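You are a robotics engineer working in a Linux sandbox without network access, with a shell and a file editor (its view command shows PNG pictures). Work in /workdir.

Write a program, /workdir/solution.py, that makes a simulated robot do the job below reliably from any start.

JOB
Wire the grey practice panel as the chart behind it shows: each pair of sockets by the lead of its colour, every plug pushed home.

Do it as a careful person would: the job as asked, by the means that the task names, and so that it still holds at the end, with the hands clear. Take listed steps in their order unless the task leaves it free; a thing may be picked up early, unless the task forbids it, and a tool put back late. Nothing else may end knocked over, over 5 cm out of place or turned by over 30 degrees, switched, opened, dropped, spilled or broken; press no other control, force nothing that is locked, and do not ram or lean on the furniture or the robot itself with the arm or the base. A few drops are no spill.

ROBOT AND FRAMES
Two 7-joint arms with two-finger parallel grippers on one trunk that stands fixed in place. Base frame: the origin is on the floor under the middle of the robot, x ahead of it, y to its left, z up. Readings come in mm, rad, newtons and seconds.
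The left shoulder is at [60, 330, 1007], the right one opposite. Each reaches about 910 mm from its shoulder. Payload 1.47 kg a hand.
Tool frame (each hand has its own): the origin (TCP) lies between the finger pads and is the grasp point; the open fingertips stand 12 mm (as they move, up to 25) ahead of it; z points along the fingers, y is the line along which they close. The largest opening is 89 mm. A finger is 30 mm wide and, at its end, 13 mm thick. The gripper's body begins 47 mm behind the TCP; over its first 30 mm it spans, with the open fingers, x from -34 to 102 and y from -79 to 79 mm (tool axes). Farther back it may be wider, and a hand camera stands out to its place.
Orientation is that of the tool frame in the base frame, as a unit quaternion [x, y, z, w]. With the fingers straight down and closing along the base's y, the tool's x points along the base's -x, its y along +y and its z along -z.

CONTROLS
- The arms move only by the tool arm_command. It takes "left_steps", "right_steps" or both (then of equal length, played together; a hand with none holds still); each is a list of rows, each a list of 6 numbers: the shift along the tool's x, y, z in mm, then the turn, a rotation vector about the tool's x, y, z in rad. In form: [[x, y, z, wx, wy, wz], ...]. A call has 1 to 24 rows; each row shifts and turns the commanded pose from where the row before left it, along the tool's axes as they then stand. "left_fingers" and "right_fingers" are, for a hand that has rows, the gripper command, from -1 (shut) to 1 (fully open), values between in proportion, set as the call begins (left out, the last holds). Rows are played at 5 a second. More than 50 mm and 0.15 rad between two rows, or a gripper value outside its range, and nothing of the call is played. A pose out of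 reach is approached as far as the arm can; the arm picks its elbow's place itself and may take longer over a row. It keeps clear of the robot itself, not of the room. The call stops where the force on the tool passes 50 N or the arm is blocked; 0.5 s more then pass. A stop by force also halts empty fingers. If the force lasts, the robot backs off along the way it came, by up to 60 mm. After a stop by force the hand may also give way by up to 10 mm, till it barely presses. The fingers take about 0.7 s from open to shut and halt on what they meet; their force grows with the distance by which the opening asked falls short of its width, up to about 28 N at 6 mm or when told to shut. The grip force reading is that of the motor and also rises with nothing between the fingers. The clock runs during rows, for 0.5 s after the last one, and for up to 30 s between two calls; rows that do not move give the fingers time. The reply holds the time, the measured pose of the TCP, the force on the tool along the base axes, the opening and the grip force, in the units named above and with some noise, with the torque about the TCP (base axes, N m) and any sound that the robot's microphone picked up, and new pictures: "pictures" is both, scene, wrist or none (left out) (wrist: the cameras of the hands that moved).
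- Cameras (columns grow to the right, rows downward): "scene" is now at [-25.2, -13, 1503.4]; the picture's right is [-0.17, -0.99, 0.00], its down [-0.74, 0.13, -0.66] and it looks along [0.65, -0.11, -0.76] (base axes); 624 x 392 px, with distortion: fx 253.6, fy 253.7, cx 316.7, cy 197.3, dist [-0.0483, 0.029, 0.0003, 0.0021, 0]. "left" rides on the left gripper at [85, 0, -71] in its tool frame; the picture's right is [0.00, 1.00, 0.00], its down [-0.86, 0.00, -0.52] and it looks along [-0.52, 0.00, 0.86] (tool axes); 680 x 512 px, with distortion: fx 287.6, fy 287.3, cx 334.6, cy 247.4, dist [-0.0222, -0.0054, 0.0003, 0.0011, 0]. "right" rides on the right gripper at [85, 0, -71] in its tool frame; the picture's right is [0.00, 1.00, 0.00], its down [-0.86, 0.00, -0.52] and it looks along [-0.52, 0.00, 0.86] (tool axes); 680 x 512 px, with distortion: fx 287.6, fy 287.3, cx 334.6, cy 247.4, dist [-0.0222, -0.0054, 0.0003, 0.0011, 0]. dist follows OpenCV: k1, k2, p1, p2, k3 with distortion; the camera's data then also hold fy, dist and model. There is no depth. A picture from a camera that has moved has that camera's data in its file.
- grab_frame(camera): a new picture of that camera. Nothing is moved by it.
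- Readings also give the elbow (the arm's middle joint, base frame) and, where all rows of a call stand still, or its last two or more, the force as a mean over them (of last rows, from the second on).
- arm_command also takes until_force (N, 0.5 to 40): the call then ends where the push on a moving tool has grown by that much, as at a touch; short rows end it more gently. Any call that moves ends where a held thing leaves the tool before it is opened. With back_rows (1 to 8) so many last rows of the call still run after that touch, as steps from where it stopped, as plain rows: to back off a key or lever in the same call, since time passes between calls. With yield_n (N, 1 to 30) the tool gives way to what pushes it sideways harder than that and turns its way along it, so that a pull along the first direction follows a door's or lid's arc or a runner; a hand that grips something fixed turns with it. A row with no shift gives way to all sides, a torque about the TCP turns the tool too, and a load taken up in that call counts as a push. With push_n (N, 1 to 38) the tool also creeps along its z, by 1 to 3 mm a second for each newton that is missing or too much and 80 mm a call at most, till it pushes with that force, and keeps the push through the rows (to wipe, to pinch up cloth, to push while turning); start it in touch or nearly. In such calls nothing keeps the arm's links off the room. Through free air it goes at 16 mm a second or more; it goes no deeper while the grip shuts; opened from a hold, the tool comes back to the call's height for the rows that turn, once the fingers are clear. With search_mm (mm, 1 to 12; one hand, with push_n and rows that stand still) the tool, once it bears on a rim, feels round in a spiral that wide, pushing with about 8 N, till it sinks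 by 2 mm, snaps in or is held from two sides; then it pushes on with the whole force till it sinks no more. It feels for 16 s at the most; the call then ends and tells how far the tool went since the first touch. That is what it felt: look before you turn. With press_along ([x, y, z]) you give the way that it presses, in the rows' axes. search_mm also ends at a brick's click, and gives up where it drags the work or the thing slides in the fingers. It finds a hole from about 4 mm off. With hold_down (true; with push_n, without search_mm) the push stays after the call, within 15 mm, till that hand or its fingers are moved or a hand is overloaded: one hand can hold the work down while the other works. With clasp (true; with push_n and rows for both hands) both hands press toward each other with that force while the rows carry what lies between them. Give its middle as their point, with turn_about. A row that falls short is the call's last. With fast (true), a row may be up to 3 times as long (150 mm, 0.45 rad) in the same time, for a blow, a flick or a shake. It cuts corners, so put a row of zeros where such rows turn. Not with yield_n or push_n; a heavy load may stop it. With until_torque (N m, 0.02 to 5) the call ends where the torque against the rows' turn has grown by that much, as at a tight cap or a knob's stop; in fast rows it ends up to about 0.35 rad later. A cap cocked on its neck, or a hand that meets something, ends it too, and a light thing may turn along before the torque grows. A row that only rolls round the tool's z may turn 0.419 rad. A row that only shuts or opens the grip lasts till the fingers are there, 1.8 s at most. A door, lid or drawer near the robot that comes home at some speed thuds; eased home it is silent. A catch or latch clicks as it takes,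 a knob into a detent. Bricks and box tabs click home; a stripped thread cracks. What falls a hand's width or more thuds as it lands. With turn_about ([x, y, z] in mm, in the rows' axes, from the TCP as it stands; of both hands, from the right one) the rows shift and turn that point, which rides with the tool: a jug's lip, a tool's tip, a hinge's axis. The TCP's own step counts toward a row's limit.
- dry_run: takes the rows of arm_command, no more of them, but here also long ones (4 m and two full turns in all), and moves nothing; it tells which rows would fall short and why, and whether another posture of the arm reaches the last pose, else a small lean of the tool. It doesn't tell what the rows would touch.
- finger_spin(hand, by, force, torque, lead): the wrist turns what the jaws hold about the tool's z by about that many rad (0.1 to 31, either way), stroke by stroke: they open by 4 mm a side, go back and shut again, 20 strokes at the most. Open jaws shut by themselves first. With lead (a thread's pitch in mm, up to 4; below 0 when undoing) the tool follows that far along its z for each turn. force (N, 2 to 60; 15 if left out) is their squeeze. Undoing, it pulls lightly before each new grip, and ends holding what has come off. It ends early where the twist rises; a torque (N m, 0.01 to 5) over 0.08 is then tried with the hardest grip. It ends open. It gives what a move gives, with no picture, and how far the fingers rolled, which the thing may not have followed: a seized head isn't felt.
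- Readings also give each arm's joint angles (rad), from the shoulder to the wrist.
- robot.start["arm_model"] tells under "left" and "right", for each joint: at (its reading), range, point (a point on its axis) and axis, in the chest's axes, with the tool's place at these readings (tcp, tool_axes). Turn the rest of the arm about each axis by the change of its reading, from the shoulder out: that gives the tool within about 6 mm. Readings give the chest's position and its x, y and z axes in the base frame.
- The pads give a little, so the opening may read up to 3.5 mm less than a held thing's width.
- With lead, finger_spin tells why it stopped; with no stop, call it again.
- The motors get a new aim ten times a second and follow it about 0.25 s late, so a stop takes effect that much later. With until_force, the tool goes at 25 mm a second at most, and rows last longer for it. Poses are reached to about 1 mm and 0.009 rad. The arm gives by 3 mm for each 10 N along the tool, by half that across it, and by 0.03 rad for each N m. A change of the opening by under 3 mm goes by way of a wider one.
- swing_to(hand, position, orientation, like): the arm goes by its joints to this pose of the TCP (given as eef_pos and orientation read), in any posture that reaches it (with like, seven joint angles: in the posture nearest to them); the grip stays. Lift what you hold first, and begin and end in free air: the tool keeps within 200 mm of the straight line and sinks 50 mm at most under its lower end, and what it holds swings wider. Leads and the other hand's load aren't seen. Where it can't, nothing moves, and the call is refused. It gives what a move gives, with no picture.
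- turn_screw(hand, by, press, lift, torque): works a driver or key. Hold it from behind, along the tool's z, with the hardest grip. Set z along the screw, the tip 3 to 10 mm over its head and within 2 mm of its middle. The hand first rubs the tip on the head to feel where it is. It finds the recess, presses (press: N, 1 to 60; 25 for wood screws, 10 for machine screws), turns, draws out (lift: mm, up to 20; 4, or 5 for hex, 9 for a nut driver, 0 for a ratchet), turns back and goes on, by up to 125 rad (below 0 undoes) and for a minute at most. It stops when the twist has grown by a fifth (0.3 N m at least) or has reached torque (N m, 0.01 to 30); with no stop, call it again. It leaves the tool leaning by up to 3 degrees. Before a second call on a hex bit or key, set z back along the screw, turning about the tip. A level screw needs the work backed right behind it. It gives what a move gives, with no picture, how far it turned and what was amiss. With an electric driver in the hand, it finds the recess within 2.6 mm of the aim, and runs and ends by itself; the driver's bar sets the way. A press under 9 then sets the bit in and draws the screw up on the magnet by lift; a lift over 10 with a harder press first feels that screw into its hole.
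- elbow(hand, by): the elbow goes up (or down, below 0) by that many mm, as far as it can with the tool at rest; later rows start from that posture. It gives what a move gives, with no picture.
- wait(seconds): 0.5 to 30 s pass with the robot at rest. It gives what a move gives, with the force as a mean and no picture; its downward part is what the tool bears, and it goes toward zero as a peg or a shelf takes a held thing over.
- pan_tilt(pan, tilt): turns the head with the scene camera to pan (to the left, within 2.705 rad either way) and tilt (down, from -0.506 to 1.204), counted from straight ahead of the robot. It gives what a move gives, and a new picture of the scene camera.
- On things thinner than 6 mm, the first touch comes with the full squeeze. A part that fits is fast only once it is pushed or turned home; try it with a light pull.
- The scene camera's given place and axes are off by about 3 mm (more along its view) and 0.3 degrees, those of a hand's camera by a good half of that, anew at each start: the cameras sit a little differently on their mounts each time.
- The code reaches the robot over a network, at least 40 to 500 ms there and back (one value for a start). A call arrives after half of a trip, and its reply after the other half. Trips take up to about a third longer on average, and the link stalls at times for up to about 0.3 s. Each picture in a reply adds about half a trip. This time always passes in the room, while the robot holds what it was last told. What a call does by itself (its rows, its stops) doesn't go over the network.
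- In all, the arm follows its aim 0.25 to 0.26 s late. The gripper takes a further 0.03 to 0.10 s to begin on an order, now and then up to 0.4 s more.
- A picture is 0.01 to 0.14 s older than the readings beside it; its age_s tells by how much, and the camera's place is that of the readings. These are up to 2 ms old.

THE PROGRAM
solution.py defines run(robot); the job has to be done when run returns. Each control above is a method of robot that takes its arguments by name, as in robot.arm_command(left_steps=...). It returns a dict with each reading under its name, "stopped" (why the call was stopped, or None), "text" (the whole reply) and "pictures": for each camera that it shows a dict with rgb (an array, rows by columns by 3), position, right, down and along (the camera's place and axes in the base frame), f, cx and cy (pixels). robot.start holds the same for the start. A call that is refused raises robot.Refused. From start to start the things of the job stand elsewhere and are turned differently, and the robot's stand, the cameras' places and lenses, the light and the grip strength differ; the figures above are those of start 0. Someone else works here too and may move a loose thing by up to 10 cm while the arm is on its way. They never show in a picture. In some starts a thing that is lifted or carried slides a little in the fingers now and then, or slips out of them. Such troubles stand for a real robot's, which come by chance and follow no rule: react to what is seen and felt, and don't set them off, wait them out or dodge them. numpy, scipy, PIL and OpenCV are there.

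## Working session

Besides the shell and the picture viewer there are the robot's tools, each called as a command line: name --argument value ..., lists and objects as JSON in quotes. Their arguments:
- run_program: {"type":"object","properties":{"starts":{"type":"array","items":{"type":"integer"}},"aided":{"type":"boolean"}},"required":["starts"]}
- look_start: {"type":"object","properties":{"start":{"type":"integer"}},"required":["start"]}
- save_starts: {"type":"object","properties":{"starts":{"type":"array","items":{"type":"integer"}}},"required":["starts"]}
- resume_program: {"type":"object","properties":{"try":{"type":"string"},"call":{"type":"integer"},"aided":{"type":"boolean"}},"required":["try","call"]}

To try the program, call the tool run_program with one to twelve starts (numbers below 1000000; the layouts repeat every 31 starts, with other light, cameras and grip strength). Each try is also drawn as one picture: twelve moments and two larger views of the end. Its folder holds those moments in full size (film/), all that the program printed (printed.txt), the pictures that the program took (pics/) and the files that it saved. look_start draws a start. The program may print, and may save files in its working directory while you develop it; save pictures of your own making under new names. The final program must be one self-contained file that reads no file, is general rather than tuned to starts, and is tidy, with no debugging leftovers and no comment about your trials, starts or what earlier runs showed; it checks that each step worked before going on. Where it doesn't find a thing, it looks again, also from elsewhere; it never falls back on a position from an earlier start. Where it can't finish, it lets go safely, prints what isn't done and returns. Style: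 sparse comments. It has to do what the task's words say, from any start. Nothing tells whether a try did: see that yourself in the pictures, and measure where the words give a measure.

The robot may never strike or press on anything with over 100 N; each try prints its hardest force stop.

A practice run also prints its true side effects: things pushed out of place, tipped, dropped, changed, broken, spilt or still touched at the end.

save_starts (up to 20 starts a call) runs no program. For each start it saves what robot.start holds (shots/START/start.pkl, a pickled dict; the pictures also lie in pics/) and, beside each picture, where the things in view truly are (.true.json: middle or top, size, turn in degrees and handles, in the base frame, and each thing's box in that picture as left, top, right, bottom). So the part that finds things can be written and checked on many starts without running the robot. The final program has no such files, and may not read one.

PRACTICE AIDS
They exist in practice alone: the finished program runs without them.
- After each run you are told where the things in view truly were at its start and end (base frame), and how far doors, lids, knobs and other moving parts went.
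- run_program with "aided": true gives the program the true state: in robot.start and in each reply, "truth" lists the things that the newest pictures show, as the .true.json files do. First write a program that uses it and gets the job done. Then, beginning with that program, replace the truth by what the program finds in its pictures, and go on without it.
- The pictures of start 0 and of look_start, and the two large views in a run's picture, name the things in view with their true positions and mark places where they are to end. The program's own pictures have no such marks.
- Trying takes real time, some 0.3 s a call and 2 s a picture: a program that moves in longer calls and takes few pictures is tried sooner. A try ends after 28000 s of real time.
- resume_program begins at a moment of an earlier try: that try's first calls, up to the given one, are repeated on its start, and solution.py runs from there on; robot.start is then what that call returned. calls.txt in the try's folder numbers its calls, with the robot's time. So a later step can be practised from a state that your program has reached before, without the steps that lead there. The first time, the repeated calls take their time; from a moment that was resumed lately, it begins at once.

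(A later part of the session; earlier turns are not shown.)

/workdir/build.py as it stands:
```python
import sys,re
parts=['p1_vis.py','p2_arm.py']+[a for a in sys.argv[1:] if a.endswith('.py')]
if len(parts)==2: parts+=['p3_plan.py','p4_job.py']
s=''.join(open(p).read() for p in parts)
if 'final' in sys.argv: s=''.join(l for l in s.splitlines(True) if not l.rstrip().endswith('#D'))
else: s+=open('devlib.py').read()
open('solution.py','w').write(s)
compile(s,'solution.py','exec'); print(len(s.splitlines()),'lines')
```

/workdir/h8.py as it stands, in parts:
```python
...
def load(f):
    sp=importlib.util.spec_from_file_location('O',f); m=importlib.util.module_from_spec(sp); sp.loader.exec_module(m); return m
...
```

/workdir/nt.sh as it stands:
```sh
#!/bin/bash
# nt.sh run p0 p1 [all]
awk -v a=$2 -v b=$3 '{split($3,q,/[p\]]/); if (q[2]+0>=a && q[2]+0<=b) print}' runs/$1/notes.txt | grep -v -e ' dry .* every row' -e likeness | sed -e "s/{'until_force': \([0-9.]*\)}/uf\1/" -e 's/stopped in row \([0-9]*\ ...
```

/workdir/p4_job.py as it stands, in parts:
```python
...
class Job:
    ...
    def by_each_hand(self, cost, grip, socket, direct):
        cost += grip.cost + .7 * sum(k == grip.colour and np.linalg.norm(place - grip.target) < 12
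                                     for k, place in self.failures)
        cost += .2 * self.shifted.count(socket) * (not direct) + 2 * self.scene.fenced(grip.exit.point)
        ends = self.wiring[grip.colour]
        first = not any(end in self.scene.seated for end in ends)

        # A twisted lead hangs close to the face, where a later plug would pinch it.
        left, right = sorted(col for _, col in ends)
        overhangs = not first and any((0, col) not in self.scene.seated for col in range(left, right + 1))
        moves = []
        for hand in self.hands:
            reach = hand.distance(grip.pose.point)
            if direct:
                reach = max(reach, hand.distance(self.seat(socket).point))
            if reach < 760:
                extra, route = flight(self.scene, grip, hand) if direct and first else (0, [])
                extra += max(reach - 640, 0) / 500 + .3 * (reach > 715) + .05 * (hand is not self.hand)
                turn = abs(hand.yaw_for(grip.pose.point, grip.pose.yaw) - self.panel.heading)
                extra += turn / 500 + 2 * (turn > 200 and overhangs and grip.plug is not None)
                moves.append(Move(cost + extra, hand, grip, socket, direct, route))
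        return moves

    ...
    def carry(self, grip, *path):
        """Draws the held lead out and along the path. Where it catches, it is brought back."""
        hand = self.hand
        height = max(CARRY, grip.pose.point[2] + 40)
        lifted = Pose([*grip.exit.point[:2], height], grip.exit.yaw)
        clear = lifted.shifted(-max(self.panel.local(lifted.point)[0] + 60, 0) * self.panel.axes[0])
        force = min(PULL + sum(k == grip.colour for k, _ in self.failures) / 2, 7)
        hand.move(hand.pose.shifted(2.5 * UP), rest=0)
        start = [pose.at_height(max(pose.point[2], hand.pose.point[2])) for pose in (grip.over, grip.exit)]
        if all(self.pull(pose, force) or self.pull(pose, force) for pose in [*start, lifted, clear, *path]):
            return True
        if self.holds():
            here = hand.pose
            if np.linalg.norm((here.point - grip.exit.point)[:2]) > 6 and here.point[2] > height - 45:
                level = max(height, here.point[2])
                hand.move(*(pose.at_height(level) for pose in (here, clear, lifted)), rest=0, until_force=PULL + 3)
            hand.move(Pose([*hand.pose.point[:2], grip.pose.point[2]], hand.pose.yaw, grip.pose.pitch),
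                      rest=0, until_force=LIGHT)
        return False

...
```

```bash
cd /workdir && python3 build.py && sed -i 's/+ 2 \* self.scene.fenced(grip.exit.point)//; s/\[:2\]) > 6 and here.point/[:2]) > 30 and here.point/' solution.py; ./nt.sh 028_start60 13 21 | head -40; echo; ./nt.sh 028_start60 53 78 | grep -v -e order -e SURVEY | head -70; echo; ./nt.sh 028_start58 55 70 | grep -v -e order -e SURVEY | head -50
```

```text
1681 lines
[30 p13] SURVEY [684.2 -13.4 740. ] 1.06 seated 
[30 p13] loose r(-115,32,5.9 h16 t0 0.92) r(-106,57,6.0 h13 t0 0.89) o(-66,-143,6.1 h0 t0 0.93) o(-66,-108,6.4 h0 t0 0.92) y(-98,-29,6.4 h21 t0 0.91) y(-99,-66,6.3 h-6 t0 0.90) g(-28,-249,5.9 h-3 t-1 0.83) g(-30,-284,6.0 h-3 t-1 0
[30 p13] order ryobg []
[31 p13] MOVE red (0, 0) left direct plug 0.06 [-114.3 55.3 6.5] yaw 13 [(-173, 54), (-127, -53), (-137, 108)]
[34 p14] closer [-0.1 -0.1 0. ] turn -0.30 pitch 0.00 cost 0.00 0.00 entry [0. 0. 0.] exit [0. 0. 1.] z 766.00 0.90
[37 p14] mv l [503.1 41.2 766. ] 13 err [-1.4 -0.1 8.6] -0.1 F [-0.1 -0.2 -0.3] w 19.80 uf4.0 STOP r2
[37 p14] FAILED
[45 p17] SURVEY [684.3 -13.7 740. ] 0.99 seated 
[45 p17] loose r(-107,57,6.2 h9 t0 0.92) r(-113,31,6.2 h12 t0 0.91) o(-66,-108,6.4 h0 t0 0.93) o(-65,-142,6.4 h1 t0 0.93) y(-98,-29,6.9 h20 t0 0.94) y(-99,-66,6.4 h-7 t0 0.92) g(-28,-249,6.2 h-3 t-1 0.83) g(-30,-284,6.1 h-4 t-1 0.
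[45 p17] order ryobg []
[46 p17] MOVE red (0, 0) left direct plug 0.06 [-122.1 29.5 6.5] yaw 13 [(-173, 31), (-126, -52), (-137, 108)]
[49 p18] closer [-0.3 0.1 0. ] turn 0.08 pitch 0.00 cost 0.00 0.00 entry [0. 0. 0.] exit [0. 0. 1.] z 766.00 0.90
[52 p18] mv l [497.1 10. 766. ] 13 err [-0.2 1.4 8.1] 0.1 F [-0.2 -0.5 0.6] w 20.10 uf4.0 STOP r2
[52 p18] FAILED
[60 p21] SURVEY [684.1 -13.6 740. ] 0.96 seated 
[60 p21] loose r(-113,31,6.2 h13 t0 0.92) r(-108,58,6.0 h9 t0 0.90) o(-65,-143,6.1 h1 t0 0.95) o(-66,-108,6.4 h1 t0 0.94) y(-98,-29,6.4 h20 t0 0.93) y(-99,-66,6.3 h-6 t0 0.92) g(-28,-250,5.7 h-2 t-1 0.86) g(-29,-285,5.5 h-3 t-1 0.
[60 p21] order ryobg []
[61 p21] MOVE red (0, 0) left direct plug 0.76 [-116.5 57.2 6.5] yaw 10 [(-172, 48), (-127, -53), (-136, 108)]

[269 p53] loose o(-181,90,6.3 h47 t0 0.95) o(-145,-63,7.1 h2 t-7 0.84) y(-153,-49,6.3 h-5 t0 0.87) g(-28,-249,5.6 h-3 t0 0.82) g(-29,-284,5.2 h-3 t0 0.81) b(-202,22,6.4 h74 t0 0.74)
[271 p53] swung right [ 329.3 -380. 1029.6] [-0.18, -0.719, -0.002, 2.471, -0.003, 1.386, -2.272] None 1, -0.003, 1.386, -2.272]|right_elbow: [-90.7, -301.5, 1259.9]|chest position: [-0.1, 0.1, 1006.9]|chest axes: [[1.0, -0.0002, 
[272 p53] dry left left hand would fall short: row 6, 7 (row 6: the arm is stretched; short by 23.0 mm and 0.105 rad; no clear posture reaches the last pose from here; i
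[273 p53] MOVE blue (1, 3) right shift cable 1.78 [-200.8 -99. 14.5] yaw -61 []
[276 p54] closer [-0.2 0.4 -0.2] turn -0.34 pitch 0.00 cost 0.36 0.36 entry [0. 0. 0.] exit [0. 0. 1.] z 773.80 None
[282 p54] width 3.00
[282 p54] spot [-154. -144.4 0. ] -61.18
[296 p57] loose o(-181,89,6.5 h46 t0 0.91) o(-144,-71,6.2 h10 t0 0.87) y(-155,-56,5.8 h-9 t0 0.85) g(-29,-285,5.1 h-2 t0 0.86) g(-28,-250,5.3 h-2 t0 0.85) b(-204,-69,13.5 h117 t11 0.77)
[298 p57] swung right [ 329.9 -380.5 1029.5] [-0.19, -0.714, 0.007, 2.47, 0.002, 1.386, -2.283] None 47, 0.002, 1.386, -2.283]|right_elbow: [-88.3, -300.8, 1264.7]|chest position: [-0.1, 0.1, 1006.9]|chest axes: [[1.0, -0.0002, 0.
[299 p57] dry left left hand would fall short: row 8, 9 (row 8: the arm is stretched; short by 18.0 mm and 0.14 rad; no clear posture reaches the last pose from here; it
[300 p57] MOVE blue (1, 3) right shift cable 1.66 [-184.6 -114.5 6.1] yaw -70 []
[303 p58] closer [ 3.7 -9.5 -1.2] turn 0.41 pitch 0.00 cost 0.02 0.03 entry [0. 0. 0.] exit [0. 0. 1.] z 765.30 None
[306 p58] mv r [ 440.2 -140.5 765.3] -70 err [-0.7 0. 0. ] 0.2 F [-0.7 -0.6 1.9] w 20.10 uf4.0 STOP r4
[307 p58] width 2.60
[307 p58] spot [-153.9 -145.3 0. ] -69.32
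[321 p61] loose o(-181,89,6.6 h46 t0 0.91) o(-144,-71,6.7 h3 t0 0.81) y(-155,-56,6.1 h-9 t0 0.85) g(-30,-285,6.2 h-3 t-1 0.87) g(-28,-250,5.3 h-2 t0 0.82) b(-173,-88,8.1 h114 t3 0.73)
[323 p61] swung right [ 329.6 -380.4 1030. ] [-0.202, -0.714, 0.012, 2.468, 0.009, 1.389, -2.288] None 68, 0.009, 1.389, -2.288]|right_elbow: [-87.8, -300.6, 1264.1]|chest position: [-0.1, 0.1, 1006.9]|chest axes: [[1.0, -0.0001, 
[324 p61] dry left left hand would fall short: row 8, 9 (row 8: the arm is stretched; short by 25.0 mm and 0.227 rad; no clear posture reaches the last pose from here; i
[325 p61] MOVE blue (1, 3) right shift cable 1.87 [-155.7 -133.5 3.7] yaw -70 []
[328 p62] closer [ 0.9 -1.2 -0.9] turn -0.75 pitch 0.00 cost 0.03 0.02 entry [0. 0. 0.] exit [0. 0. 1.] z 765.30 None
[334 p62] width 2.90
[334 p62] spot [-130. -169. 0.] -71.19
[347 p65] loose o(-181,89,6.2 h46 t0 0.91) o(-143,-71,6.9 h3 t0 0.86) y(-155,-56,5.7 h-8 t0 0.87) g(-28,-250,5.7 h-2 t0 0.82) g(-29,-285,5.0 h-5 t-4 0.81) b(-149,-123,7.0 h116 t1 0.76)
[349 p65] swung right [ 329.7 -379.8 1029.9] [-0.209, -0.717, 0.019, 2.47, 0.016, 1.386, -2.288] None 47, 0.016, 1.386, -2.288]|right_elbow: [-87.9, -297.8, 1260.1]|chest position: [-0.1, 0.1, 1006.9]|chest axes: [[1.0, -0.0002, 0
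[350 p65] dry left left hand would fall short: row 8, 9 (row 8: the arm is stretched; short by 27.0 mm and 0.262 rad; no clear posture reaches the last pose from here; i
[351 p65] MOVE blue (1, 3) left shift plug 1.99 [-146.1 -130.7 6.5] yaw 116 []
[354 p66] closer [-0.2 -0.5 0. ] turn 0.36 pitch 0.00 cost 0.00 0.00 entry [0. 0. 0.] exit [0. 0. 1.] z 766.00 0.54
[360 p66] width 12.90
[360 p66] spot [-153.8 -181.2 0. ] 0.96
[364 p66] mv l [ 468.3 -197.3 766. ] 1 err [-0.1 -0.4 -0.1] 0.2 F [-0.1 0.3 1. ] w 12.90 uf4.0 STOP r3
[373 p69] loose o(-182,89,6.2 h46 t0 0.89) o(-144,-71,7.4 h3 t0 0.81) y(-155,-57,6.4 h-8 t0 0.86) g(-29,-286,5.8 h-3 t-1 0.83) g(-28,-251,6.0 h-2 t-1 0.80) b(-155,-137,5.4 h61 t0 0.82)
[374 p69] dry left left hand would fall short: row 7, 8 (row 7: the arm is stretched; short by 28.0 mm and 0.14 rad; no clear posture reaches the last pose from here; it
[375 p69] MOVE blue (1, 3) left shift plug 2.02 [-159.2 -145.2 6.5] yaw 62 []
[378 p70] closer [-1. 0.3 0. ] turn -0.91 pitch 0.00 cost 0.00 0.00 entry [0. 0. 0.] exit [0. 0. 1.] z 766.00 0.67
[383 p70] width 13.00
[383 p70] spot [-154.1 -193.1 0. ] 0.96
[388 p70] mv l [ 468.5 -209.3 767.3] 1 err [ 2. -0.2 -0.1] 0.2 F [0. 0. 1.5] w 13.00 uf4.0 STOP r3
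[397 p73] loose o(-182,89,6.5 h46 t0 0.93) o(-144,-71,7.1 h3 t0 0.85) y(-155,-56,6.1 h-9 t0 0.86) g(-30,-285,6.1 h-2 t0 0.82) g(-28,-250,5.8 h-2 t0 0.77) b(-136,-187,6.4 h42 t-1 0.85)
[399 p73] swung left [ 329.5 379.7 1030.4] [-0.183, -0.719, 0.003, 2.47, -0.002, 1.388, -2.274] None 01, 1.388, -2.288]|right_elbow: [-90.1, -296.5, 1262.7]|chest position: [-0.1, 0.2, 1006.9]|chest axes: [[1.0, 0.0001, 0.0], [-0.
[400 p73] MOVE blue (1, 3) right direct plug 0.16 [-142.5 -193. 6.5] yaw 43 []
[402 p73] UNWIND right [ 480.9 -210.2 990.7] [1.854, -0.717, -1.258, 2.059, -0.691, 1.395, -3.06]
[403 p73] swung right [ 481.1 -210.2 991.2] [-1.285, 0.728, 1.885, 2.058, -0.7, 1.4, -3.056] None 2.058, -0.7, 1.4, -3.056]|right_elbow: [158.9, -491.7, 1236.2]|chest position: [0.0, 0.1, 1006.9]|chest axes: [[1.0, -0.0001, 0.0], 
[405 p74] closer [0.1 0. 0. ] turn 0.97 pitch 0.00 cost 0.00 0.00 entry [0. 0. 0.] exit [0. 0. 1.] z 766.00 0.86
[410 p74] mv r [ 479.9 -209.2 766. ] 44 err [-1.4 0.7 2.7] 0.1 F [ 0.2 -0.5 2.9] w 20.10 uf4.0 STOP r4
[411 p74] width 2.10
[412 p74] FAILED
[416 p74] swung right [ 330.5 -380.6 1030.1] [-0.197, -0.717, 0.009, 2.47, 0.007, 1.384, -2.29] None .007, 1.384, -2.29]|right_elbow: [-93.3, -300.7, 1261.2]|chest position: [0.1, 0.1, 1006.9]|chest axes: [[1.0, -0.0001, -0.0001],
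[422 p77] loose o(-181,89,6.5 h46 t0 0.91) o(-143,-71,7.1 h3 t0 0.87) y(-155,-57,6.2 h-9 t0 0.89) g(-27,-250,5.3 h-2 t0 0.87) g(-29,-285,5.5 h-2 t0 0.87) b(-183,-152,6.4 h40 t0 0.87)
[423 p77] MOVE blue (1, 3) right direct plug 0.11 [-189.6 -157.6 6.5] yaw 40 []
[426 p78] closer [-0. -0.1 0. ] turn 0.12 pitch 0.00 cost 0.00 0.00 entry [0. 0. 0.] exit [0. 0. 1.] z 766.00 0.87
[431 p78] width 12.70
[431 p78] side [0. 0. 0.] reach 19.20

[291 p55] loose y(-232,-74,6.2 h-84 t0 0.84) g(27,-248,5.8 h1 t0 0.92) g(19,-213,7.0 h-2 t-2 0.76) b(-200,50,9.5 h61 t-19 0.82)
[292 p55] MOVE blue (1, 3) right direct plug 0.42 [-204.1 43. 12.4] yaw 61 []
[295 p56] closer [-0. -0. 0.] turn -0.20 pitch -19.96 cost 0.29 0.29 entry [-12. 0. 0.3] exit [-12. 0. 1.3] z 773.35 0.82
[298 p56] width 12.70
[298 p56] side [0. 0. 0.] reach 22.26
[306 p57] hold None rims 85 [-0.1 0.3 0. ]
[306 p57] spot [-153.6 -61.2 0. ] -4.75
[308 p57] mv r [ 415. -172.4 768.8] -5 err [0.3 0.8 2.2] 0.0 F [-1.4 -1.2 4.6] w 12.70 uf4.0 STOP r3
[308 p57] FAILED
[317 p60] loose y(-232,-77,6.2 h-84 t0 0.84) g(27,-249,5.9 h0 t0 0.94) g(22,-214,6.5 h-2 t-3 0.74) b(-131,-49,6.4 h29 t0 0.92)
[317 p60] gaps (1, 3) 1 [(65, (1, 2)), (63, (1, 0))]
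[318 p60] MOVE blue (1, 3) right direct plug 0.07 [-138.9 -54.6 6.5] yaw 30 []
[321 p61] closer [ 0.2 -0.1 0. ] turn 0.08 pitch 0.00 cost 0.00 0.00 entry [0. 0. 0.] exit [0. 0. 1.] z 766.00 0.92
[325 p61] mv r [ 428.5 -167.3 766. ] 30 err [-0. 0.2 -0.6] 0.2 F [ 0.1 -0. 0.5] w 20.00 uf4.0 STOP r4
[326 p61] width 13.00
[326 p61] side [0. 0. 0.] reach 18.90
[333 p62] hold [-0.6 1.5 0. ] rims 85 [ 0.2 -0.3 0. ]
[335 p62] mv r [ 621.7 -197.1 855.9] -5 err [-11.8 1.3 -1.2] 0.0 F [-1.6 -1. 0.7] w 13.00 13.00 STOP r16
[335 p62] push -0.09 [23.1 0.3 -1.2]
[344 p65] loose y(-233,-77,7.3 h-84 t0 0.80) g(27,-249,6.1 h1 t0 0.90) g(23,-214,6.3 h0 t0 0.86)
[345 p65] MOVE green (0, 2) right direct plug 0.01 [ 14.8 -215.8 6.5] yaw 0 [(-75, -238), (-127, 215), (-136, 26)]
[348 p66] closer [ 0.7 -0.5 0. ] turn -0.07 pitch 0.00 cost 0.00 0.00 entry [0. 0. 0.] exit [0. 0. 1.] z 766.00 0.86
[349 p66] mv r [ 568.4 -340.8 783. ] 0 err [-0. -0.3 9.8] 0.1 F [-0.4 0.1 0.2] w 19.90 uf4.0 STOP r3
[349 p66] FAILED
[357 p69] loose y(-232,-77,6.9 h-84 t0 0.80) g(27,-249,6.3 h1 t0 0.93) g(24,-215,6.1 h0 t0 0.85)
[358 p69] dry right right hand would fall short: row 1, 2, 3, 4, 5, 6 (row 1: joint 3, 7 at its end (1 is at the shoulder); short by 77.0 mm and 0.105 rad; another postur
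[359 p69] dry right right hand would fall short: row 1, 2, 3, 4, 5, 6 (row 1: joint 3, 7 at its end (1 is at the shoulder); short by 41.0 mm and 0.07 rad; another posture
[360 p69] dry right right hand would fall short: row 1, 2, 3, 4 (row 1: joint 3, 7 at its end (1 is at the shoulder); short by 77.0 mm and 0.105 rad; another posture of t
[361 p69] dry right right hand would fall short: row 1, 2, 3, 4 (row 1: joint 3, 7 at its end (1 is at the shoulder); short by 29.0 mm and 0.052 rad; another posture of t
[362 p69] dry right right hand would fall short: row 1, 2, 3, 4 (row 1: joint 3, 7 at its end (1 is at the shoulder); short by 76.0 mm and 0.105 rad; another posture of t
[363 p69] dry right right hand would fall short: row 1, 2, 3, 4 (row 1: joint 7 at its end (1 is at the shoulder); short by 81.0 mm and 0.105 rad; another posture of the 
[364 p69] MOVE green (0, 2) right shift cable 1.38 [ -45.3 -221.2 1.7] yaw -4 []
[367 p70] closer [ 5.2 -0.1 0.5] turn 1.48 pitch 0.00 cost 0.08 0.05 entry [0. 0. 0.] exit [0. 0. 1.] z 765.30 None
[371 p70] width 2.90
[371 p70] spot [-165.3 -14.9 0. ] -2.06
[376 p70] mv r [ 405.5 -124.5 766. ] -2 err [-0.9 1.6 -0.4] 0.1 F [-0.2 -0.8 3.9] w 2.90 uf4.0 STOP r3
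```

run_program --starts '[43,74]' --aided true

```text
start 43: the program ran to its end; ended at 1122 s after 444 calls; force stops 0; side effects: none; picture: runs/029_start43/film.png
truly, at the start (base frame, mm): blue lead middle [440.0, 26.0, 743.0]; blue plug middle [536.0, 53.0, 746.0], turned -84.0 degrees; blue plug middle [539.0, 18.0, 746.0], turned -84.0 degrees; red lead middle [420.0, -75.0, 743.0]; red plug middle [508.0, -27.0, 746.0], turned -71.0 degrees; red plug middle [519.0, -60.0, 746.0], turned -71.0 degrees; yellow lead middle [475.0, -132.0, 743.0]; yellow plug middle [575.0, -120.0, 746.0], turned -93.0 degrees; yellow plug middle [573.0, -155.0, 746.0], turned -93.0 degrees; orange lead middle [545.0, -282.0, 743.0]; orange plug middle [632.0, -292.0, 746.0], turned -87.0 degrees; orange plug middle [634.0, -327.0, 746.0], turned -87.0 degrees; green lead middle [455.0, -335.0, 743.0]; green plug middle [550.0, -302.0, 746.0], turned -81.0 degrees; green plug middle [555.0, -337.0, 746.0], turned -81.0 degrees; brass spacer middle [428.0, 215.0, 749.0], turned -90.0 degrees
truly, at the end (base frame, mm): blue lead middle [601.0, -190.0, 802.0]; blue plug middle [621.0, -214.0, 770.0], turned -89.0 degrees; blue plug middle [686.0, -147.0, 836.0], turned 90.0 degrees; red lead middle [586.0, -47.0, 783.0]; red plug middle [684.0, -81.0, 836.0], turned 91.0 degrees; red plug middle [617.0, 50.0, 770.0], turned -89.0 degrees; yellow lead middle [582.0, -127.0, 789.0]; yellow plug middle [618.0, -16.0, 770.0], turned -89.0 degrees; yellow plug middle [687.0, -213.0, 836.0], turned -89.0 degrees; orange lead middle [585.0, -33.0, 786.0]; orange plug middle [682.0, 51.0, 836.0], turned -89.0 degrees; orange plug middle [621.0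, -148.0, 770.0], turned -89.0 degrees; green lead middle [572.0, -24.0, 808.0]; green plug middle [619.0, -82.0, 770.0], turned -89.0 degrees; green plug middle [683.0, -15.0, 836.0], turned 91.0 degrees; camera foot middle [468.0, 385.0, 773.0], turned -90.0 degrees
All ten plugs are home.

start 74: the program ran to its end; ended at 1084 s after 425 calls; force stops 0; side effects: none; picture: runs/029_start74/film.png
truly, at the start (base frame, mm): blue lead middle [440.0, 26.0, 743.0]; blue plug middle [536.0, 53.0, 746.0], turned -84.0 degrees; blue plug middle [539.0, 18.0, 746.0], turned -84.0 degrees; red lead middle [420.0, -75.0, 743.0]; red plug middle [508.0, -27.0, 746.0], turned -71.0 degrees; red plug middle [519.0, -60.0, 746.0], turned -71.0 degrees; yellow lead middle [475.0, -132.0, 743.0]; yellow plug middle [575.0, -120.0, 746.0], turned -93.0 degrees; yellow plug middle [573.0, -155.0, 746.0], turned -93.0 degrees; orange lead middle [545.0, -282.0, 743.0]; orange plug middle [632.0, -292.0, 746.0], turned -87.0 degrees; orange plug middle [634.0, -327.0, 746.0], turned -87.0 degrees; green lead middle [455.0, -335.0, 743.0]; green plug middle [550.0, -302.0, 746.0], turned -81.0 degrees; green plug middle [555.0, -337.0, 746.0], turned -81.0 degrees; brass spacer middle [428.0, 215.0, 749.0], turned -90.0 degrees
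truly, at the end (base frame, mm): blue lead middle [579.0, -180.0, 785.0]; blue plug middle [622.0, -225.0, 770.0], turned -87.0 degrees; blue plug middle [685.0, -156.0, 836.0], turned 92.0 degrees; red lead middle [584.0, -60.0, 784.0]; red plug middle [682.0, -90.0, 836.0], turned 93.0 degrees; red plug middle [611.0, 39.0, 770.0], turned -87.0 degrees; yellow lead middle [583.0, -140.0, 786.0]; yellow plug middle [614.0, -27.0, 770.0], turned -87.0 degrees; yellow plug middle [688.0, -222.0, 836.0], turned -88.0 degrees; orange lead middle [582.0, -45.0, 785.0]; orange plug middle [676.0, 42.0, 836.0], turned -87.0 degrees; orange plug middle [620.0, -159.0, 770.0], turned -88.0 degrees; green lead middle [570.0, -37.0, 807.0]; green plug middle [617.0, -93.0, 770.0], turned -88.0 degrees; green plug middle [679.0, -24.0, 836.0], turned -88.0 degrees; camera foot middle [468.0, 385.0, 773.0], turned -90.0 degrees
All ten plugs are home.
```

```bash
cd /workdir; python3 sm.py 029; for s in 43 74; do grep -n -A28 'MOVE yellow (0' runs/029_start$s/notes.txt | cut -c1-170 | grep -v ' dry ' | head -34; done; grep -o 'SURVEY.\{30\}' runs/029_start74/notes.txt
```

```text
start43 t1122  bL bU~c@18 bU~c@22 bU~c@26 bU~p@30 bU~c@34 bU rL rU yL yU oL oU gL gU | OK
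start74 t1084  bL bU~c@18!(18) bU~c@22!(22) bU~p@26 bU(U) rL rU yL yU oL oU gL gU PA11@75 | OK
264:[261 t628 p53] MOVE yellow (0, 1) right direct plug 0.01 [-66.9 -36.8   6.5] yaw -3 [(-160, -40), (-127, -149), (-137, 39)]
265-[262 t633 p53]   mv r [ 566.8 -119.7  930. ] -3 err [ 0.4 -1.7  0.8] -0.2 F [-0.2 -0.1 -0.3] w 19.90   
266-[263 t635 p53]   mv r [ 566.8 -119.7  858. ] -3 err [0.3 3.1 0.8] -0.1 F [ 0.1 -0.  -0.4] w 19.90   
267-[264 t635 p54]   closer [-0.2  0.1  0. ] turn -0.08 pitch 0.00 cost 0.00 0.00 entry [0. 0. 0.] exit [0. 0. 1.] z 766.00 0.91
268-[265 t641 p54]   mv r [ 566.6 -119.6  783. ] -3 err [ 0.7 -1.3 -1.6] 0.0 F [-0.3  0.1 -0.4] w 19.90 {'until_force': 4.0}  
269-[266 t642 p54]   mv r [ 566.6 -119.6  783. ] -3 err [-0.7  0.4  0.3] 0.0 F [ 0.   0.6 -0.5] w 19.90 {'until_force': 4.0}  
270-[267 t644 p54]   mv r [ 566.6 -119.6  766. ] -3 err [-0.1 -0.3  0.5] 0.0 F [-0.1 -0.1  0.3] w 19.90 {'until_force': 4.0}  
271-[268 t645 p54]   width 12.90
272-[268 t645 p54]   side [0. 0. 0.] reach 20.00
273-[269 t646 p54]   mv r [ 566.5 -119.9  769. ] -3 err [-0.2 -0.1  0.1] 0.0 F [ 0.5  1.3 -0.2] w 12.90   
274-[270 t650 p54]   mv r [ 566.6 -119.6  858. ] -3 err [-1.6 -0.   0.7] 0.0 F [-0.5  0.6 -0.1] w 12.90 {'until_force': 4.0}  
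275-[271 t655 p54]   mv r [ 473.7 -124.7  890. ] -3 err [ 0.2  0.5 -0.8] 0.1 F [-0.2 -0.6  0.2] w 12.90 {'until_force': 4.0}  
276-[272 t665 p54]   mv r [ 473.7 -124.7 1112. ] -3 err [ 1.1 -1.5  1.4] -0.1 F [ 0.7  0.1 -0.7] w 12.90 {'until_force': 4.0}  
277-[273 t666 p54]   mv r [ 473.6 -120.7 1112. ] 1 err [-1.   1.1 -0.4] 0.1 F [-0.5  0.2 -0.9] w 12.90 {'until_force': 4.0}  
278-[274 t671 p54]   mv r [ 508.5 -232.8 1112. ] 1 err [ 1.3 -0.7 -1.2] -0.0 F [-0.8  0.2  0.2] w 12.90 {'until_force': 4.0}  
279-[275 t673 p54]   mv r [ 508.5 -232.8 1077. ] 1 err [-0.3  0.4  0.4] -0.0 F [-0.9 -0.4 -0.6] w 12.90 {'until_force': 4.0}  
280-[276 t685 p54]   mv r [495.4 -44.9 890. ] 1 err [ 1.3 -0.6 -1. ] -0.0 F [-0.5 -0.3 -0.1] w 12.90 {'until_force': 4.0}  
281-[277 t689 p54]   mv r [587.5 -16.5 858. ] 1 err [-2.2 -0.5 -1.9] -0.0 F [-0.2 -0.9  0.4] w 12.90 {'until_force': 4.0}  
282-[278 t693 p54]   mv r [587.5 -16.5 790. ] 1 err [-0.3 -0.   1.6] 0.1 F [-0.1  0.1  0.2] w 12.90 {'until_force': 4.0}  
283-[279 t694 p54]   mv r [587.5 -16.5 790. ] 1 err [-0.3  0.3 -0.5] 0.1 F [ 0.8 -0.2  0.1] w 12.90 {'until_force': 4.0}  
284-[281 t695 p55]   hold [-0.4 -0.4  0. ] rims 54 [-0.1 -0.3  0. ]
285-[282 t696 p55]   mv r [587.8 -16.3 791. ] 1 err [ 0.4 -0.3  0. ] 0.1 F [0.4 0.4 0. ] w 12.90 {'until_force': 4.0}  
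286-[283 t700 p55]   mv r [622.8 -15.7 791. ] 1 err [-11.7  -0.7  -1.1] 0.1 F [-1.   0.9 -0.9] w 12.90 13.00 stopped in row 16 (right hand): the force on the tool changed
287-[283 t700 p55]   push -0.34 [23.3 -0.5 -1.1]
288-[285 t708 p55]   mv r [610.9 -16.1 930. ] 1 err [0.  2.3 0.6] 0.1 F [-0.8  0.2  0.2] w 20.50 {'until_force': 4.0}  
289-[287 t712 p55]   mv r [417.7 -59.8 960. ] 1 err [-1.  -0.7  0.2] -0.1 F [-0.5 -0.2  0.1] w 0.00   
290-[289 t715 p56]   mv r [ 421.  -259.7  960. ] 1 err [-0.5 -2.5 -2.9] -0.0 F [ 0.1 -0.4  0.1] w 0.00   
291-[291 t718 p57]   mv r [ 589.3 -156.9  960. ] 1 err [0.6 0.1 2.9] -0.0 F [0.3 0.2 0.4] w 0.00   
292-[292 t718 p58]   likeness 0.85
216:[212 t520 p45] MOVE yellow (0, 1) right direct plug 0.01 [-66.  -36.6   6.5] yaw -3 [(-161, -42), (-127, -149), (-137, 39)]
217-[213 t526 p45]   mv r [ 567.2 -118.1  930. ] -3 err [-0.3 -0.8 -0.4] 0.1 F [-1.1  0.2  0.1] w 20.10   
218-[214 t527 p45]   mv r [ 567.2 -118.1  858. ] -3 err [-0.9  0.1 -1.5] -0.3 F [ 0.2 -0.2 -0.2] w 20.10   
219-[215 t527 p46]   closer [-0.1  0.1  0. ] turn 0.07 pitch 0.00 cost 0.00 0.00 entry [0. 0. 0.] exit [0. 0. 1.] z 766.00 0.89
220-[216 t534 p46]   mv r [ 567.1 -118.   783. ] -3 err [ 1.8 -1.9 -0.9] 0.1 F [-0.7  0.1 -0.3] w 20.10 {'until_force': 4.0}  
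221-[217 t535 p46]   mv r [ 567.1 -118.   783. ] -3 err [ 0.5  0.7 -0.5] 0.1 F [ 0.1  0.4 -0.4] w 20.10 {'until_force': 4.0}  
222-[218 t536 p46]   mv r [ 567.1 -118.   783. ] -3 err [-0.1 -0.8  0.8] -0.2 F [-0.2  0.2 -0.5] w 20.10 {'until_force': 4.0}  
223-[219 t537 p46]   mv r [ 567.1 -118.   783. ] -3 err [-0.1  0.3 -0.5] -0.1 F [0.3 0.3 0.1] w 20.10 {'until_force': 4.0}  
224-[220 t538 p46]   mv r [ 567.1 -118.   766. ] -3 err [ 0.1 -0.5  0.6] 0.1 F [-0.   0.5  0.2] w 20.10 {'until_force': 4.0}  
225-[221 t540 p46]   width 13.00
226-[221 t540 p46]   side [0. 0. 0.] reach 20.20
227-[222 t541 p46]   mv r [ 567.2 -118.5  769.2] -3 err [-0.1  0.  -0.2] 0.0 F [-0.3 -0.7 -0.2] w 13.00   
228-[223 t545 p46]   mv r [ 567.1 -118.   858. ] -3 err [-1.1  0.5  0.5] 0.1 F [ 0.2  0.2 -1. ] w 13.00 {'until_force': 4.0}  
229-[224 t550 p46]   mv r [ 472.3 -125.5  890. ] -3 err [0.6 0.3 0.1] -0.1 F [-0.2  0.2 -0.3] w 13.00 {'until_force': 4.0}  
230-[225 t560 p46]   mv r [ 472.3 -125.5 1112. ] -3 err [ 1.  -2.6 -1. ] -0.1 F [ 0.2  0.7 -0.4] w 13.00 {'until_force': 4.0}  
231-[226 t561 p46]   mv r [ 472.3 -121.1 1112. ] 1 err [0.1 1.  1.8] 0.1 F [ 0.3 -0.1  0.2] w 13.00 {'until_force': 4.0}  
232-[227 t566 p46]   mv r [ 508.1 -231.5 1112. ] 1 err [-0.2 -1.5  0.2] -0.0 F [-0.3  0.2 -0.7] w 13.00 {'until_force': 4.0}  
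233-[228 t568 p46]   mv r [ 508.1 -231.5 1077. ] 1 err [ 0.3  1.6 -1.2] -0.0 F [0.3 0.  0.2] w 13.00 {'until_force': 4.0}  
234-[229 t580 p46]   mv r [495.  -43.6 890. ] 1 err [-0.   2.4  1.9] 0.1 F [-0.4 -1.  -0.8] w 13.00 {'until_force': 4.0}  
235-[230 t584 p46]   mv r [587.  -15.1 858. ] 1 err [-1.5 -1.  -2.7] -0.0 F [ 0.2  0.2 -0.7] w 13.00 {'until_force': 4.0}  
236-[231 t588 p46]   mv r [587.  -15.1 790.2] 1 err [ 0.3 -0.8  1.7] 0.1 F [-0.1  0.2 -0.5] w 13.00 {'until_force': 4.0}  
237-[232 t589 p46]   mv r [587.  -15.1 790.2] 1 err [1.  0.3 0. ] 0.1 F [-0.2  0.2 -0.2] w 13.00 {'until_force': 4.0}  
238-[233 t590 p46]   mv r [587.  -15.1 790.2] 1 err [-0.9 -0.3  0. ] 0.1 F [ 0.3 -0.7 -0.3] w 13.00 {'until_force': 4.0}  
239-[235 t591 p47]   hold [0.1 0.7 0. ] rims 53 [ 0.9 -0.2  0. ]
240-[236 t592 p47]   mv r [587.9 -16.1 791.2] 1 err [-0.1 -0.6  0.2] 0.1 F [-0.5  0.   0.1] w 13.00 {'until_force': 4.0}  
241-[237 t596 p47]   mv r [622.9 -15.5 791.2] 1 err [-11.2  -0.6  -1.1] -0.0 F [-2.5  0.2 -0.8] w 13.00 13.00 stopped in row 16 (right hand): the force on the tool change
242-[237 t596 p47]   push -0.79 [23.8 -0.4 -1.1]
243-[239 t604 p47]   mv r [611.4 -16.3 930. ] 1 err [ 0.6 -0.4  0.4] 0.0 F [ 0.   0.9 -0.7] w 19.70 {'until_force': 4.0}  
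244-[241 t608 p47]   mv r [417.2 -58.5 960. ] 1 err [-1.2  0.4 -1. ] -0.0 F [-0.2  0.1  0. ] w 0.00   
SURVEY [697.1 -79.8 740. ] 1.13 seat
SURVEY [697.7 -79.7 740. ] 0.98 seat
SURVEY [697.5 -79.4 740. ] 0.93 seat
SURVEY [697.9 -79.1 740. ] 0.95 seat
SURVEY [697.2 -80.  740. ] 1.21 seat
SURVEY [697.8 -79.3 740. ] 0.94 seat
SURVEY [697.7 -79.4 740. ] 0.94 seat
SURVEY [697.6 -79.3 740. ] 0.96 seat
SURVEY [697.7 -78.9 740. ] 0.93 seat
SURVEY [697.9 -78.4 740. ] 0.93 seat
SURVEY [697.8 -80.  740. ] 1.04 seat
SURVEY [697.3 -78.6 740. ] 0.91 seat
SURVEY [697.9 -79.8 740. ] 1.04 seat
SURVEY [695.2 -89.  740. ] 2.82 seat
SURVEY [695.5 -88.4 740. ] 2.59 seat
```

```bash
cd /workdir && python3 build.py; ./nt.sh 029_start74 68 80 all | grep -v -e order -e loose | head -70
```

```text
1681 lines
[369 p68] mv r [414.5 94.4 960. ] 1 err [ 0.1 -1. -3.7] -0.2 F [-0.1 0.3 0. ] w 0.00 
[371 p69] mv r [586.1 -2.9 960. ] 1 err [-0. 0.7 2. ] 0.1 F [ 0.1 -0.4 0.3] w 0.00 
[372 p70] SURVEY [697.9 -79.8 740. ] 1.04 seated 00:-0.0/-0.8/0.83 12:-0.0/-1.7/0.71 03:0.0/-0.4/0.71 10:-0.2/-1.1/0.54 01:0.1/-0.6/0.64 14:0.2/-1.4/0.70 02:-0.4/-0.3/0.81 04:0.3/-0.3/0.80 13:0.0/-1.3/0.76
[373 p70] mv r [586.1 -2.2 990. ] 1 err [ 0.1 0. -1.6] 0.0 F [ 0.7 -0.2 0.1] w 0.00 
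[374 p70] swung right [ 329.5 -379.8 1029.8] [-0.187, -0.717, 0.003, 2.47, 0.002, 1.388, -2.279] None 02, 1.388, -2.279]|right_elbow: [-90.9, -300.7, 1261.4]|chest position: [-0.0, 0.1, 1006.9]|chest axes: [[1.0, -0.0001, 0.0], [0
[375 p70] MOVE green (1, 1) left direct plug 0.47 [-184.9 112.7 6.5] yaw 115 []
[376 p70] mv l [446. 28.3 930. ] 115 err [ 0.4 -1. 1.1] 0.1 F [ 0. 0.1 -1. ] w 19.70 
[377 p70] mv l [446. 28.3 858. ] 115 err [-1.1 -0. -0.3] 0.1 F [ 0.1 0.2 -0.5] w 19.70 
[378 p71] closer [-0.2 -0.3 0. ] turn -0.13 pitch 0.00 cost 0.00 0.00 entry [0. 0. 0.] exit [0. 0. 1.] z 766.00 0.66
[379 p71] mv l [445.8 28. 783. ] 114 err [ 1.1 1. -0.9] -0.2 F [ 0.2 -0.9 -0.4] w 19.70 uf4.0 
[380 p71] mv l [445.8 28. 783. ] 114 err [1.2 0.6 0.2] 0.2 F [ 0.3 0.3 -0.5] w 19.70 uf4.0 
[381 p71] mv l [445.8 28. 783. ] 114 err [-1. 0.2 -0.6] -0.2 F [-0.5 -0.4 -0.3] w 19.70 uf4.0 
[382 p71] mv l [445.8 28. 783. ] 114 err [-0.2 -0.3 0.4] -0.2 F [-0.1 0.1 0.4] w 19.70 uf4.0 
[383 p71] mv l [445.8 28. 766. ] 114 err [ 0.2 -0.3 -0.2] 0.2 F [ 0.1 -0.2 -0.2] w 19.70 uf4.0 
[384 p71] width 12.80
[384 p71] side [0. 0. 0.] reach 19.40
[385 p71] mv l [446. 27.7 768.4] 115 err [ 0.2 0.2 -0.2] 0.0 F [ 0. -0.6 -0.1] w 12.80 
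[386 p71] mv l [445.8 28. 858. ] 114 err [ 0.6 -1.5 -0.2] 0.3 F [ 1.2 -0.3 0.2] w 12.80 uf4.0 
[387 p71] mv l [652.2 -14.6 877.4] 1 err [-1.4 1.1 -0.9] -0.2 F [ 0.3 0.3 -0.1] w 12.80 uf4.0 
[388 p71] mv l [652.2 -14.6 855.4] 1 err [ 1.7 -0.9 1.6] -0.1 F [ 0.1 0.1 -0.1] w 12.80 uf4.0 
[389 p71] mv l [652.2 -14.6 855.4] 1 err [-0.7 0.5 0.2] -0.1 F [-0.2 0.9 0.1] w 12.80 uf4.0 
[391 p72] hold [-0.1 1. 1. ] rims 22 [-0.4 0.2 0. ]
[392 p72] mv l [652. -15.5 855.4] 1 err [0.3 0.2 0.3] 0.3 F [-0.3 0.1 -0.8] w 12.80 uf4.0 
[393 p72] mv l [687. -14.9 855.4] 1 err [-12.5 -0.4 -0.9] 0.2 F [-1.1 -0.3 -0.5] w 12.80 13.00 STOP r16
[393 p72] push 0.47 [22.5 -0.2 -0.9]
[395 p72] mv l [674.4 -15.3 930. ] 1 err [-14.4 -10. -83.5] -5.6 F [2.4 2.6 0.6] w 20.70 uf4.0 STOP r1
[396 p72] mv l [670.2 -14.3 846.5] -4 err [-4.4 -6.5 -2.3] -0.8 F [-0.7 -0.3 -0.6] w 20.70 uf4.0 
[398 p72] mv l [650.9 -19.5 854.5] -5 err [-0.4 -0.6 0. ] -0.0 F [ 0.1 0.1 -1.2] w 27.50 uf4.0 
[399 p72] mv l [650.5 -20.1 930. ] -5 err [-0.9 0.9 0.1] 0.0 F [ 0.3 -0.7 -0.3] w 27.50 uf4.5 
[401 p72] mv l [481.1 16.3 960. ] 1 err [2.3 0.3 0.4] -0.0 F [-0.5 0.1 -0.1] w 0.10 
[403 p73] mv l [ 484.7 -183.7 960. ] 1 err [ 0.9 -1.4 -1.5] 0.0 F [ 0.2 -0.3 0.3] w 0.10 
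[405 p74] mv l [587.9 -81.8 960. ] 1 err [-13.8 -11.9 1.4] -0.1 F [ 0.7 0. -0.6] w 0.10 
[406 p75] SURVEY [695.2 -89. 740. ] 2.82 seated 00:-0.2/-0.3/0.75 12:-0.2/-0.7/0.61 03:-0.3/-0.5/0.77 10:-0.0/-1.3/0.57 01:0.0/-1.2/0.56 14:0.1/-0.6/0.63 02:-0.1/-0.9/0.77 11:0.8/-0.8/0.76 04:0.4/-0.8/0.79 13:0.2/-1.3/0.62
[406 p75] PUSH AGAIN (1, 1)
[407 p75] mv l [574.1 -93.7 990. ] 1 err [ -2.2 1.3 -21.7] -0.0 F [0.1 0.1 0.4] w 0.10 
[408 p75] swung left [ 330. 380.4 1030.1] [-0.18, -0.717, -0.003, 2.47, -0.003, 1.386, -2.274] None 2, 1.388, -2.278]|right_elbow: [-88.9, -302.5, 1262.4]|chest position: [-0.2, -0.1, 1006.9]|chest axes: [[1.0, 0.0001, 0.0001], [-
[408 p75] TAKE SEATED (1, 1) 0.00 [0. 0. 0.]
[409 p75] mv r [669.5 -24.1 930. ] 3 err [ 1.3 -0.7 -0.1] -0.2 F [ 0.1 -0.1 0.5] w 20.00 
[410 p75] mv r [669.5 -24.1 872.5] 3 err [-1.3 0.3 -0.9] 0.3 F [-0.2 -0.3 -1.1] w 20.00 uf4.0 
[411 p75] mv r [669.5 -24.1 872.5] 3 err [ 0. -0.1 0.8] -0.2 F [-0.5 -0.7 0.3] w 20.00 uf4.0 
[412 p75] mv r [669.5 -24.1 855.5] 3 err [ 1.1 -0.1 1.3] -0.2 F [-0. -0.3 0.2] w 20.00 uf4.0 
[413 p75] width 13.10
[414 p75] mv r [682.5 -23.8 856.9] 3 err [-11.1 -0.9 0. ] 0.2 F [-1.7 -0.9 1.7] w 13.10 13.00 STOP r5
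[414 p75] push -0.90 [ 1. -0.3 0. ]
[416 p75] mv r [671.9 -24.4 930. ] 3 err [-1.5 0.2 0.2] 0.0 F [ 0.2 0.1 -0.4] w 19.70 uf4.0 
[418 p75] mv r [475.5 0.4 960. ] 3 err [ 2.9 2.3 -0.9] -0.2 F [-0.4 0.1 0.2] w 0.00 
[420 p76] mv r [ 485.4 -199.4 960. ] 3 err [-0.4 -1.1 2.2] -0.0 F [ 0. -0.4 -0.1] w 0.00 
[422 p77] mv r [585.3 -94.4 960. ] 3 err [0.8 1.2 1.3] 0.4 F [0. 0.1 0.1] w 0.00 
[423 p78] SURVEY [695.5 -88.4 740. ] 2.59 seated 00:-0.4/-0.6/0.76 12:0.0/-1.3/0.61 03:0.1/-0.6/0.77 10:0.0/-0.6/0.65 01:0.0/-0.4/0.62 14:0.0/-1.3/0.63 02:-0.4/-1.0/0.79 11:-0.1/-0.6/0.73 04:0.6/-1.2/0.70 13:-0.2/-1.7/0.66
[424 p78] mv r [586.1 -93.2 990. ] 3 err [-0.3 -0.4 -0.6] 0.0 F [ 0.4 -1.4 0.4] w 0.00 
[425 p78] swung right [ 329.7 -380.2 1030. ] [-0.182, -0.716, -0.002, 2.468, -0.002, 1.388, -2.274] None , -0.002, 1.388, -2.274]|right_elbow: [-89.1, -304.6, 1261.5]|chest position: [-0.2, -0.1, 1006.9]|chest axes: [[1.0, -0.0001
```

```bash
cd /workdir && cat jt.py; python3 - <<'E'
import pickle,numpy as np
np.set_printoptions(precision=2,suppress=True,linewidth=200)
calls,keep=pickle.load(open('runs/029_start74/log.pkl','rb'))
for i in range(385,402):
    n,k,r=calls[i]
    if 'left_joint angles' in r: print(i+1,np.array(r['left_eef_pos']),np.array(r['left_joint angles']),r['left_elbow'],r['time_s'],(r['stopped'] or '')[:150])
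print(calls[394][2]['text'][:900]); print(np.array(calls[394][1]['left_steps']))
E
```

```text
import sys,pickle,numpy as np
from scipy.spatial.transform import Rotation as R
run=sys.argv[1]; side=sys.argv[2]; a,b=int(sys.argv[3]),int(sys.argv[4])
calls,keep=pickle.load(open(f'runs/{run}/log.pkl','rb'))
last=None
for i,(n,k,r) in enumerate(calls):
    if a<=i<=b and side+'_joint angles' in r:
        j=r[side+'_joint angles']
        if last is None or np.abs(np.array(j)-last).max()>.25:
            ax=R.from_quat(r[side+'_orientation']).as_matrix()
            yaw=np.degrees(np.arctan2(ax[1,1],ax[0,1]))-90
            print(i+1,n[:5],np.round(r[side+'_eef_pos']),round((yaw+180)%360-180),np.round(r[side+'_elbow']),np.round(j,2))
            last=np.array(j)
if len(sys.argv)>5:
    m=keep[0][3]['arm_model']
    import pprint; pprint.pprint(m)
386 [446.4  26.5 857.8] [-0.06  0.29  0.76  2.1  -0.26  0.84 -0.28] [181.3, 300.7, 1277.5] 987.6 
387 [650.8 -13.5 876.5] [ 0.13  1.03  0.84  0.98 -0.7   1.39 -2.33] [323.8, 257.5, 1125.8] 996.9 
388 [653.9 -15.5 857. ] [ 0.12  1.05  0.83  1.   -0.71  1.34 -2.31] [324.7, 258.2, 1120.3] 998.9 
389 [651.5 -14.1 855.6] [ 0.13  1.05  0.83  1.   -0.72  1.35 -2.31] [326.0, 258.6, 1120.4] 999.8 
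390 [651.5 -14.1 855.6] [ 0.13  1.05  0.83  1.   -0.71  1.35 -2.31] [326.0, 258.6, 1120.4] 1000.8 
392 [652.3 -15.3 855.7] [ 0.13  1.05  0.82  0.98 -0.71  1.35 -2.31] [324.8, 255.8, 1121.0] 1002.3 
393 [674.5 -15.3 854.5] [ 0.21  1.15  0.79  0.76 -0.71  1.42 -2.38] [328.3, 234.9, 1094.6] 1006.2 stopped in row 16 (left hand): the force on the tool changed by as much as was asked; the commanded pose now lies on the row's line, as far along as t
394 [674.4 -15.3 854.5] [ 0.2   1.13  0.8   0.8  -0.71  1.4  -2.38] [328.7, 235.8, 1100.9] 1007.8 
395 [660.  -25.3 846.5] [ 0.14  1.31  1.28  0.78 -1.22  1.6  -2.33] [337.7, 240.1, 1069.4] 1010.4 stopped in row 1 (left hand): the force on the tool changed by as much as was asked; the commanded pose now lies on the row's line, as far along as th
396 [665.8 -20.8 844.2] [ 0.09  1.31  1.3   0.82 -1.2   1.55 -2.36] [340.0, 250.9, 1068.8] 1011.8 
397 [666.2 -19.7 844.9] [ 0.09  1.31  1.3   0.82 -1.2   1.56 -2.36] [336.9, 257.4, 1070.9] 1013.3 
398 [650.5 -20.1 854.5] [ 0.01  1.27  1.32  0.96 -1.18  1.54 -2.3 ] [341.6, 276.4, 1082.7] 1015.3 
399 [649.6 -19.2 930.1] [ 0.1   1.19  1.36  0.79 -1.16  1.69 -2.36] [328.8, 252.4, 1105.0] 1019.1 
400 [649.9 -18.9 930. ] [ 0.1   1.19  1.36  0.79 -1.16  1.69 -2.36] [328.8, 252.4, 1105.0] 1020.7 
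401 [483.4  16.6 960.4] [-0.6   0.92  1.72  1.96 -1.17  1.41 -1.72] [278.6, 415.3, 1188.9] 1023.0 
time_s: 1010.4
left_eef_pos: [660.0, -25.3, 846.5]
left_orientation: [0.038, 0.999, 0.027, 0.004]
left_ft_force: [2.4, 2.6, 0.6]
left_ft_torque: [-0.27, 0.22, 0.02]
left_grip_width: 20.7
left_grip_force: 0.1
left_joint angles: [0.143, 1.306, 1.279, 0.782, -1.222, 1.597, -2.334]
left_elbow: [337.7, 240.1, 1069.4]
right_eef_pos: [332.2, -376.8, 1030.2]
right_orientation: [0.498, 0.867, -0.002, 0.001]
right_ft_force: [1.4, 1.0, -1.1]
right_ft_torque: [-0.15, 0.04, 0.01]
right_grip_width: 0.0
right_grip_force: 22.8
right_joint angles: [-0.182, -0.709, 0.007, 2.464, 0.002, 1.386, -2.276]
right_elbow: [-86.4, -302.6, 1264.2]
left joints allow a turn about the tool's z of: [0.698, -5.411]
chest position: [0.4, 0.9, 1006.8]
chest axes: [[1.0, -0.0001, -0.0005], [0.0001, 1.0, -0.0007], [0.0005, 0.0007, 1.0]]
head pan, tilt: [-0.325, 0.92]
stopped in row 1 (left hand): the force on the tool change
[[ -0.15  -0.3  -37.75  -0.01  -0.     0.  ]
 [ -0.15   0.   -37.75   0.     0.     0.  ]]
```

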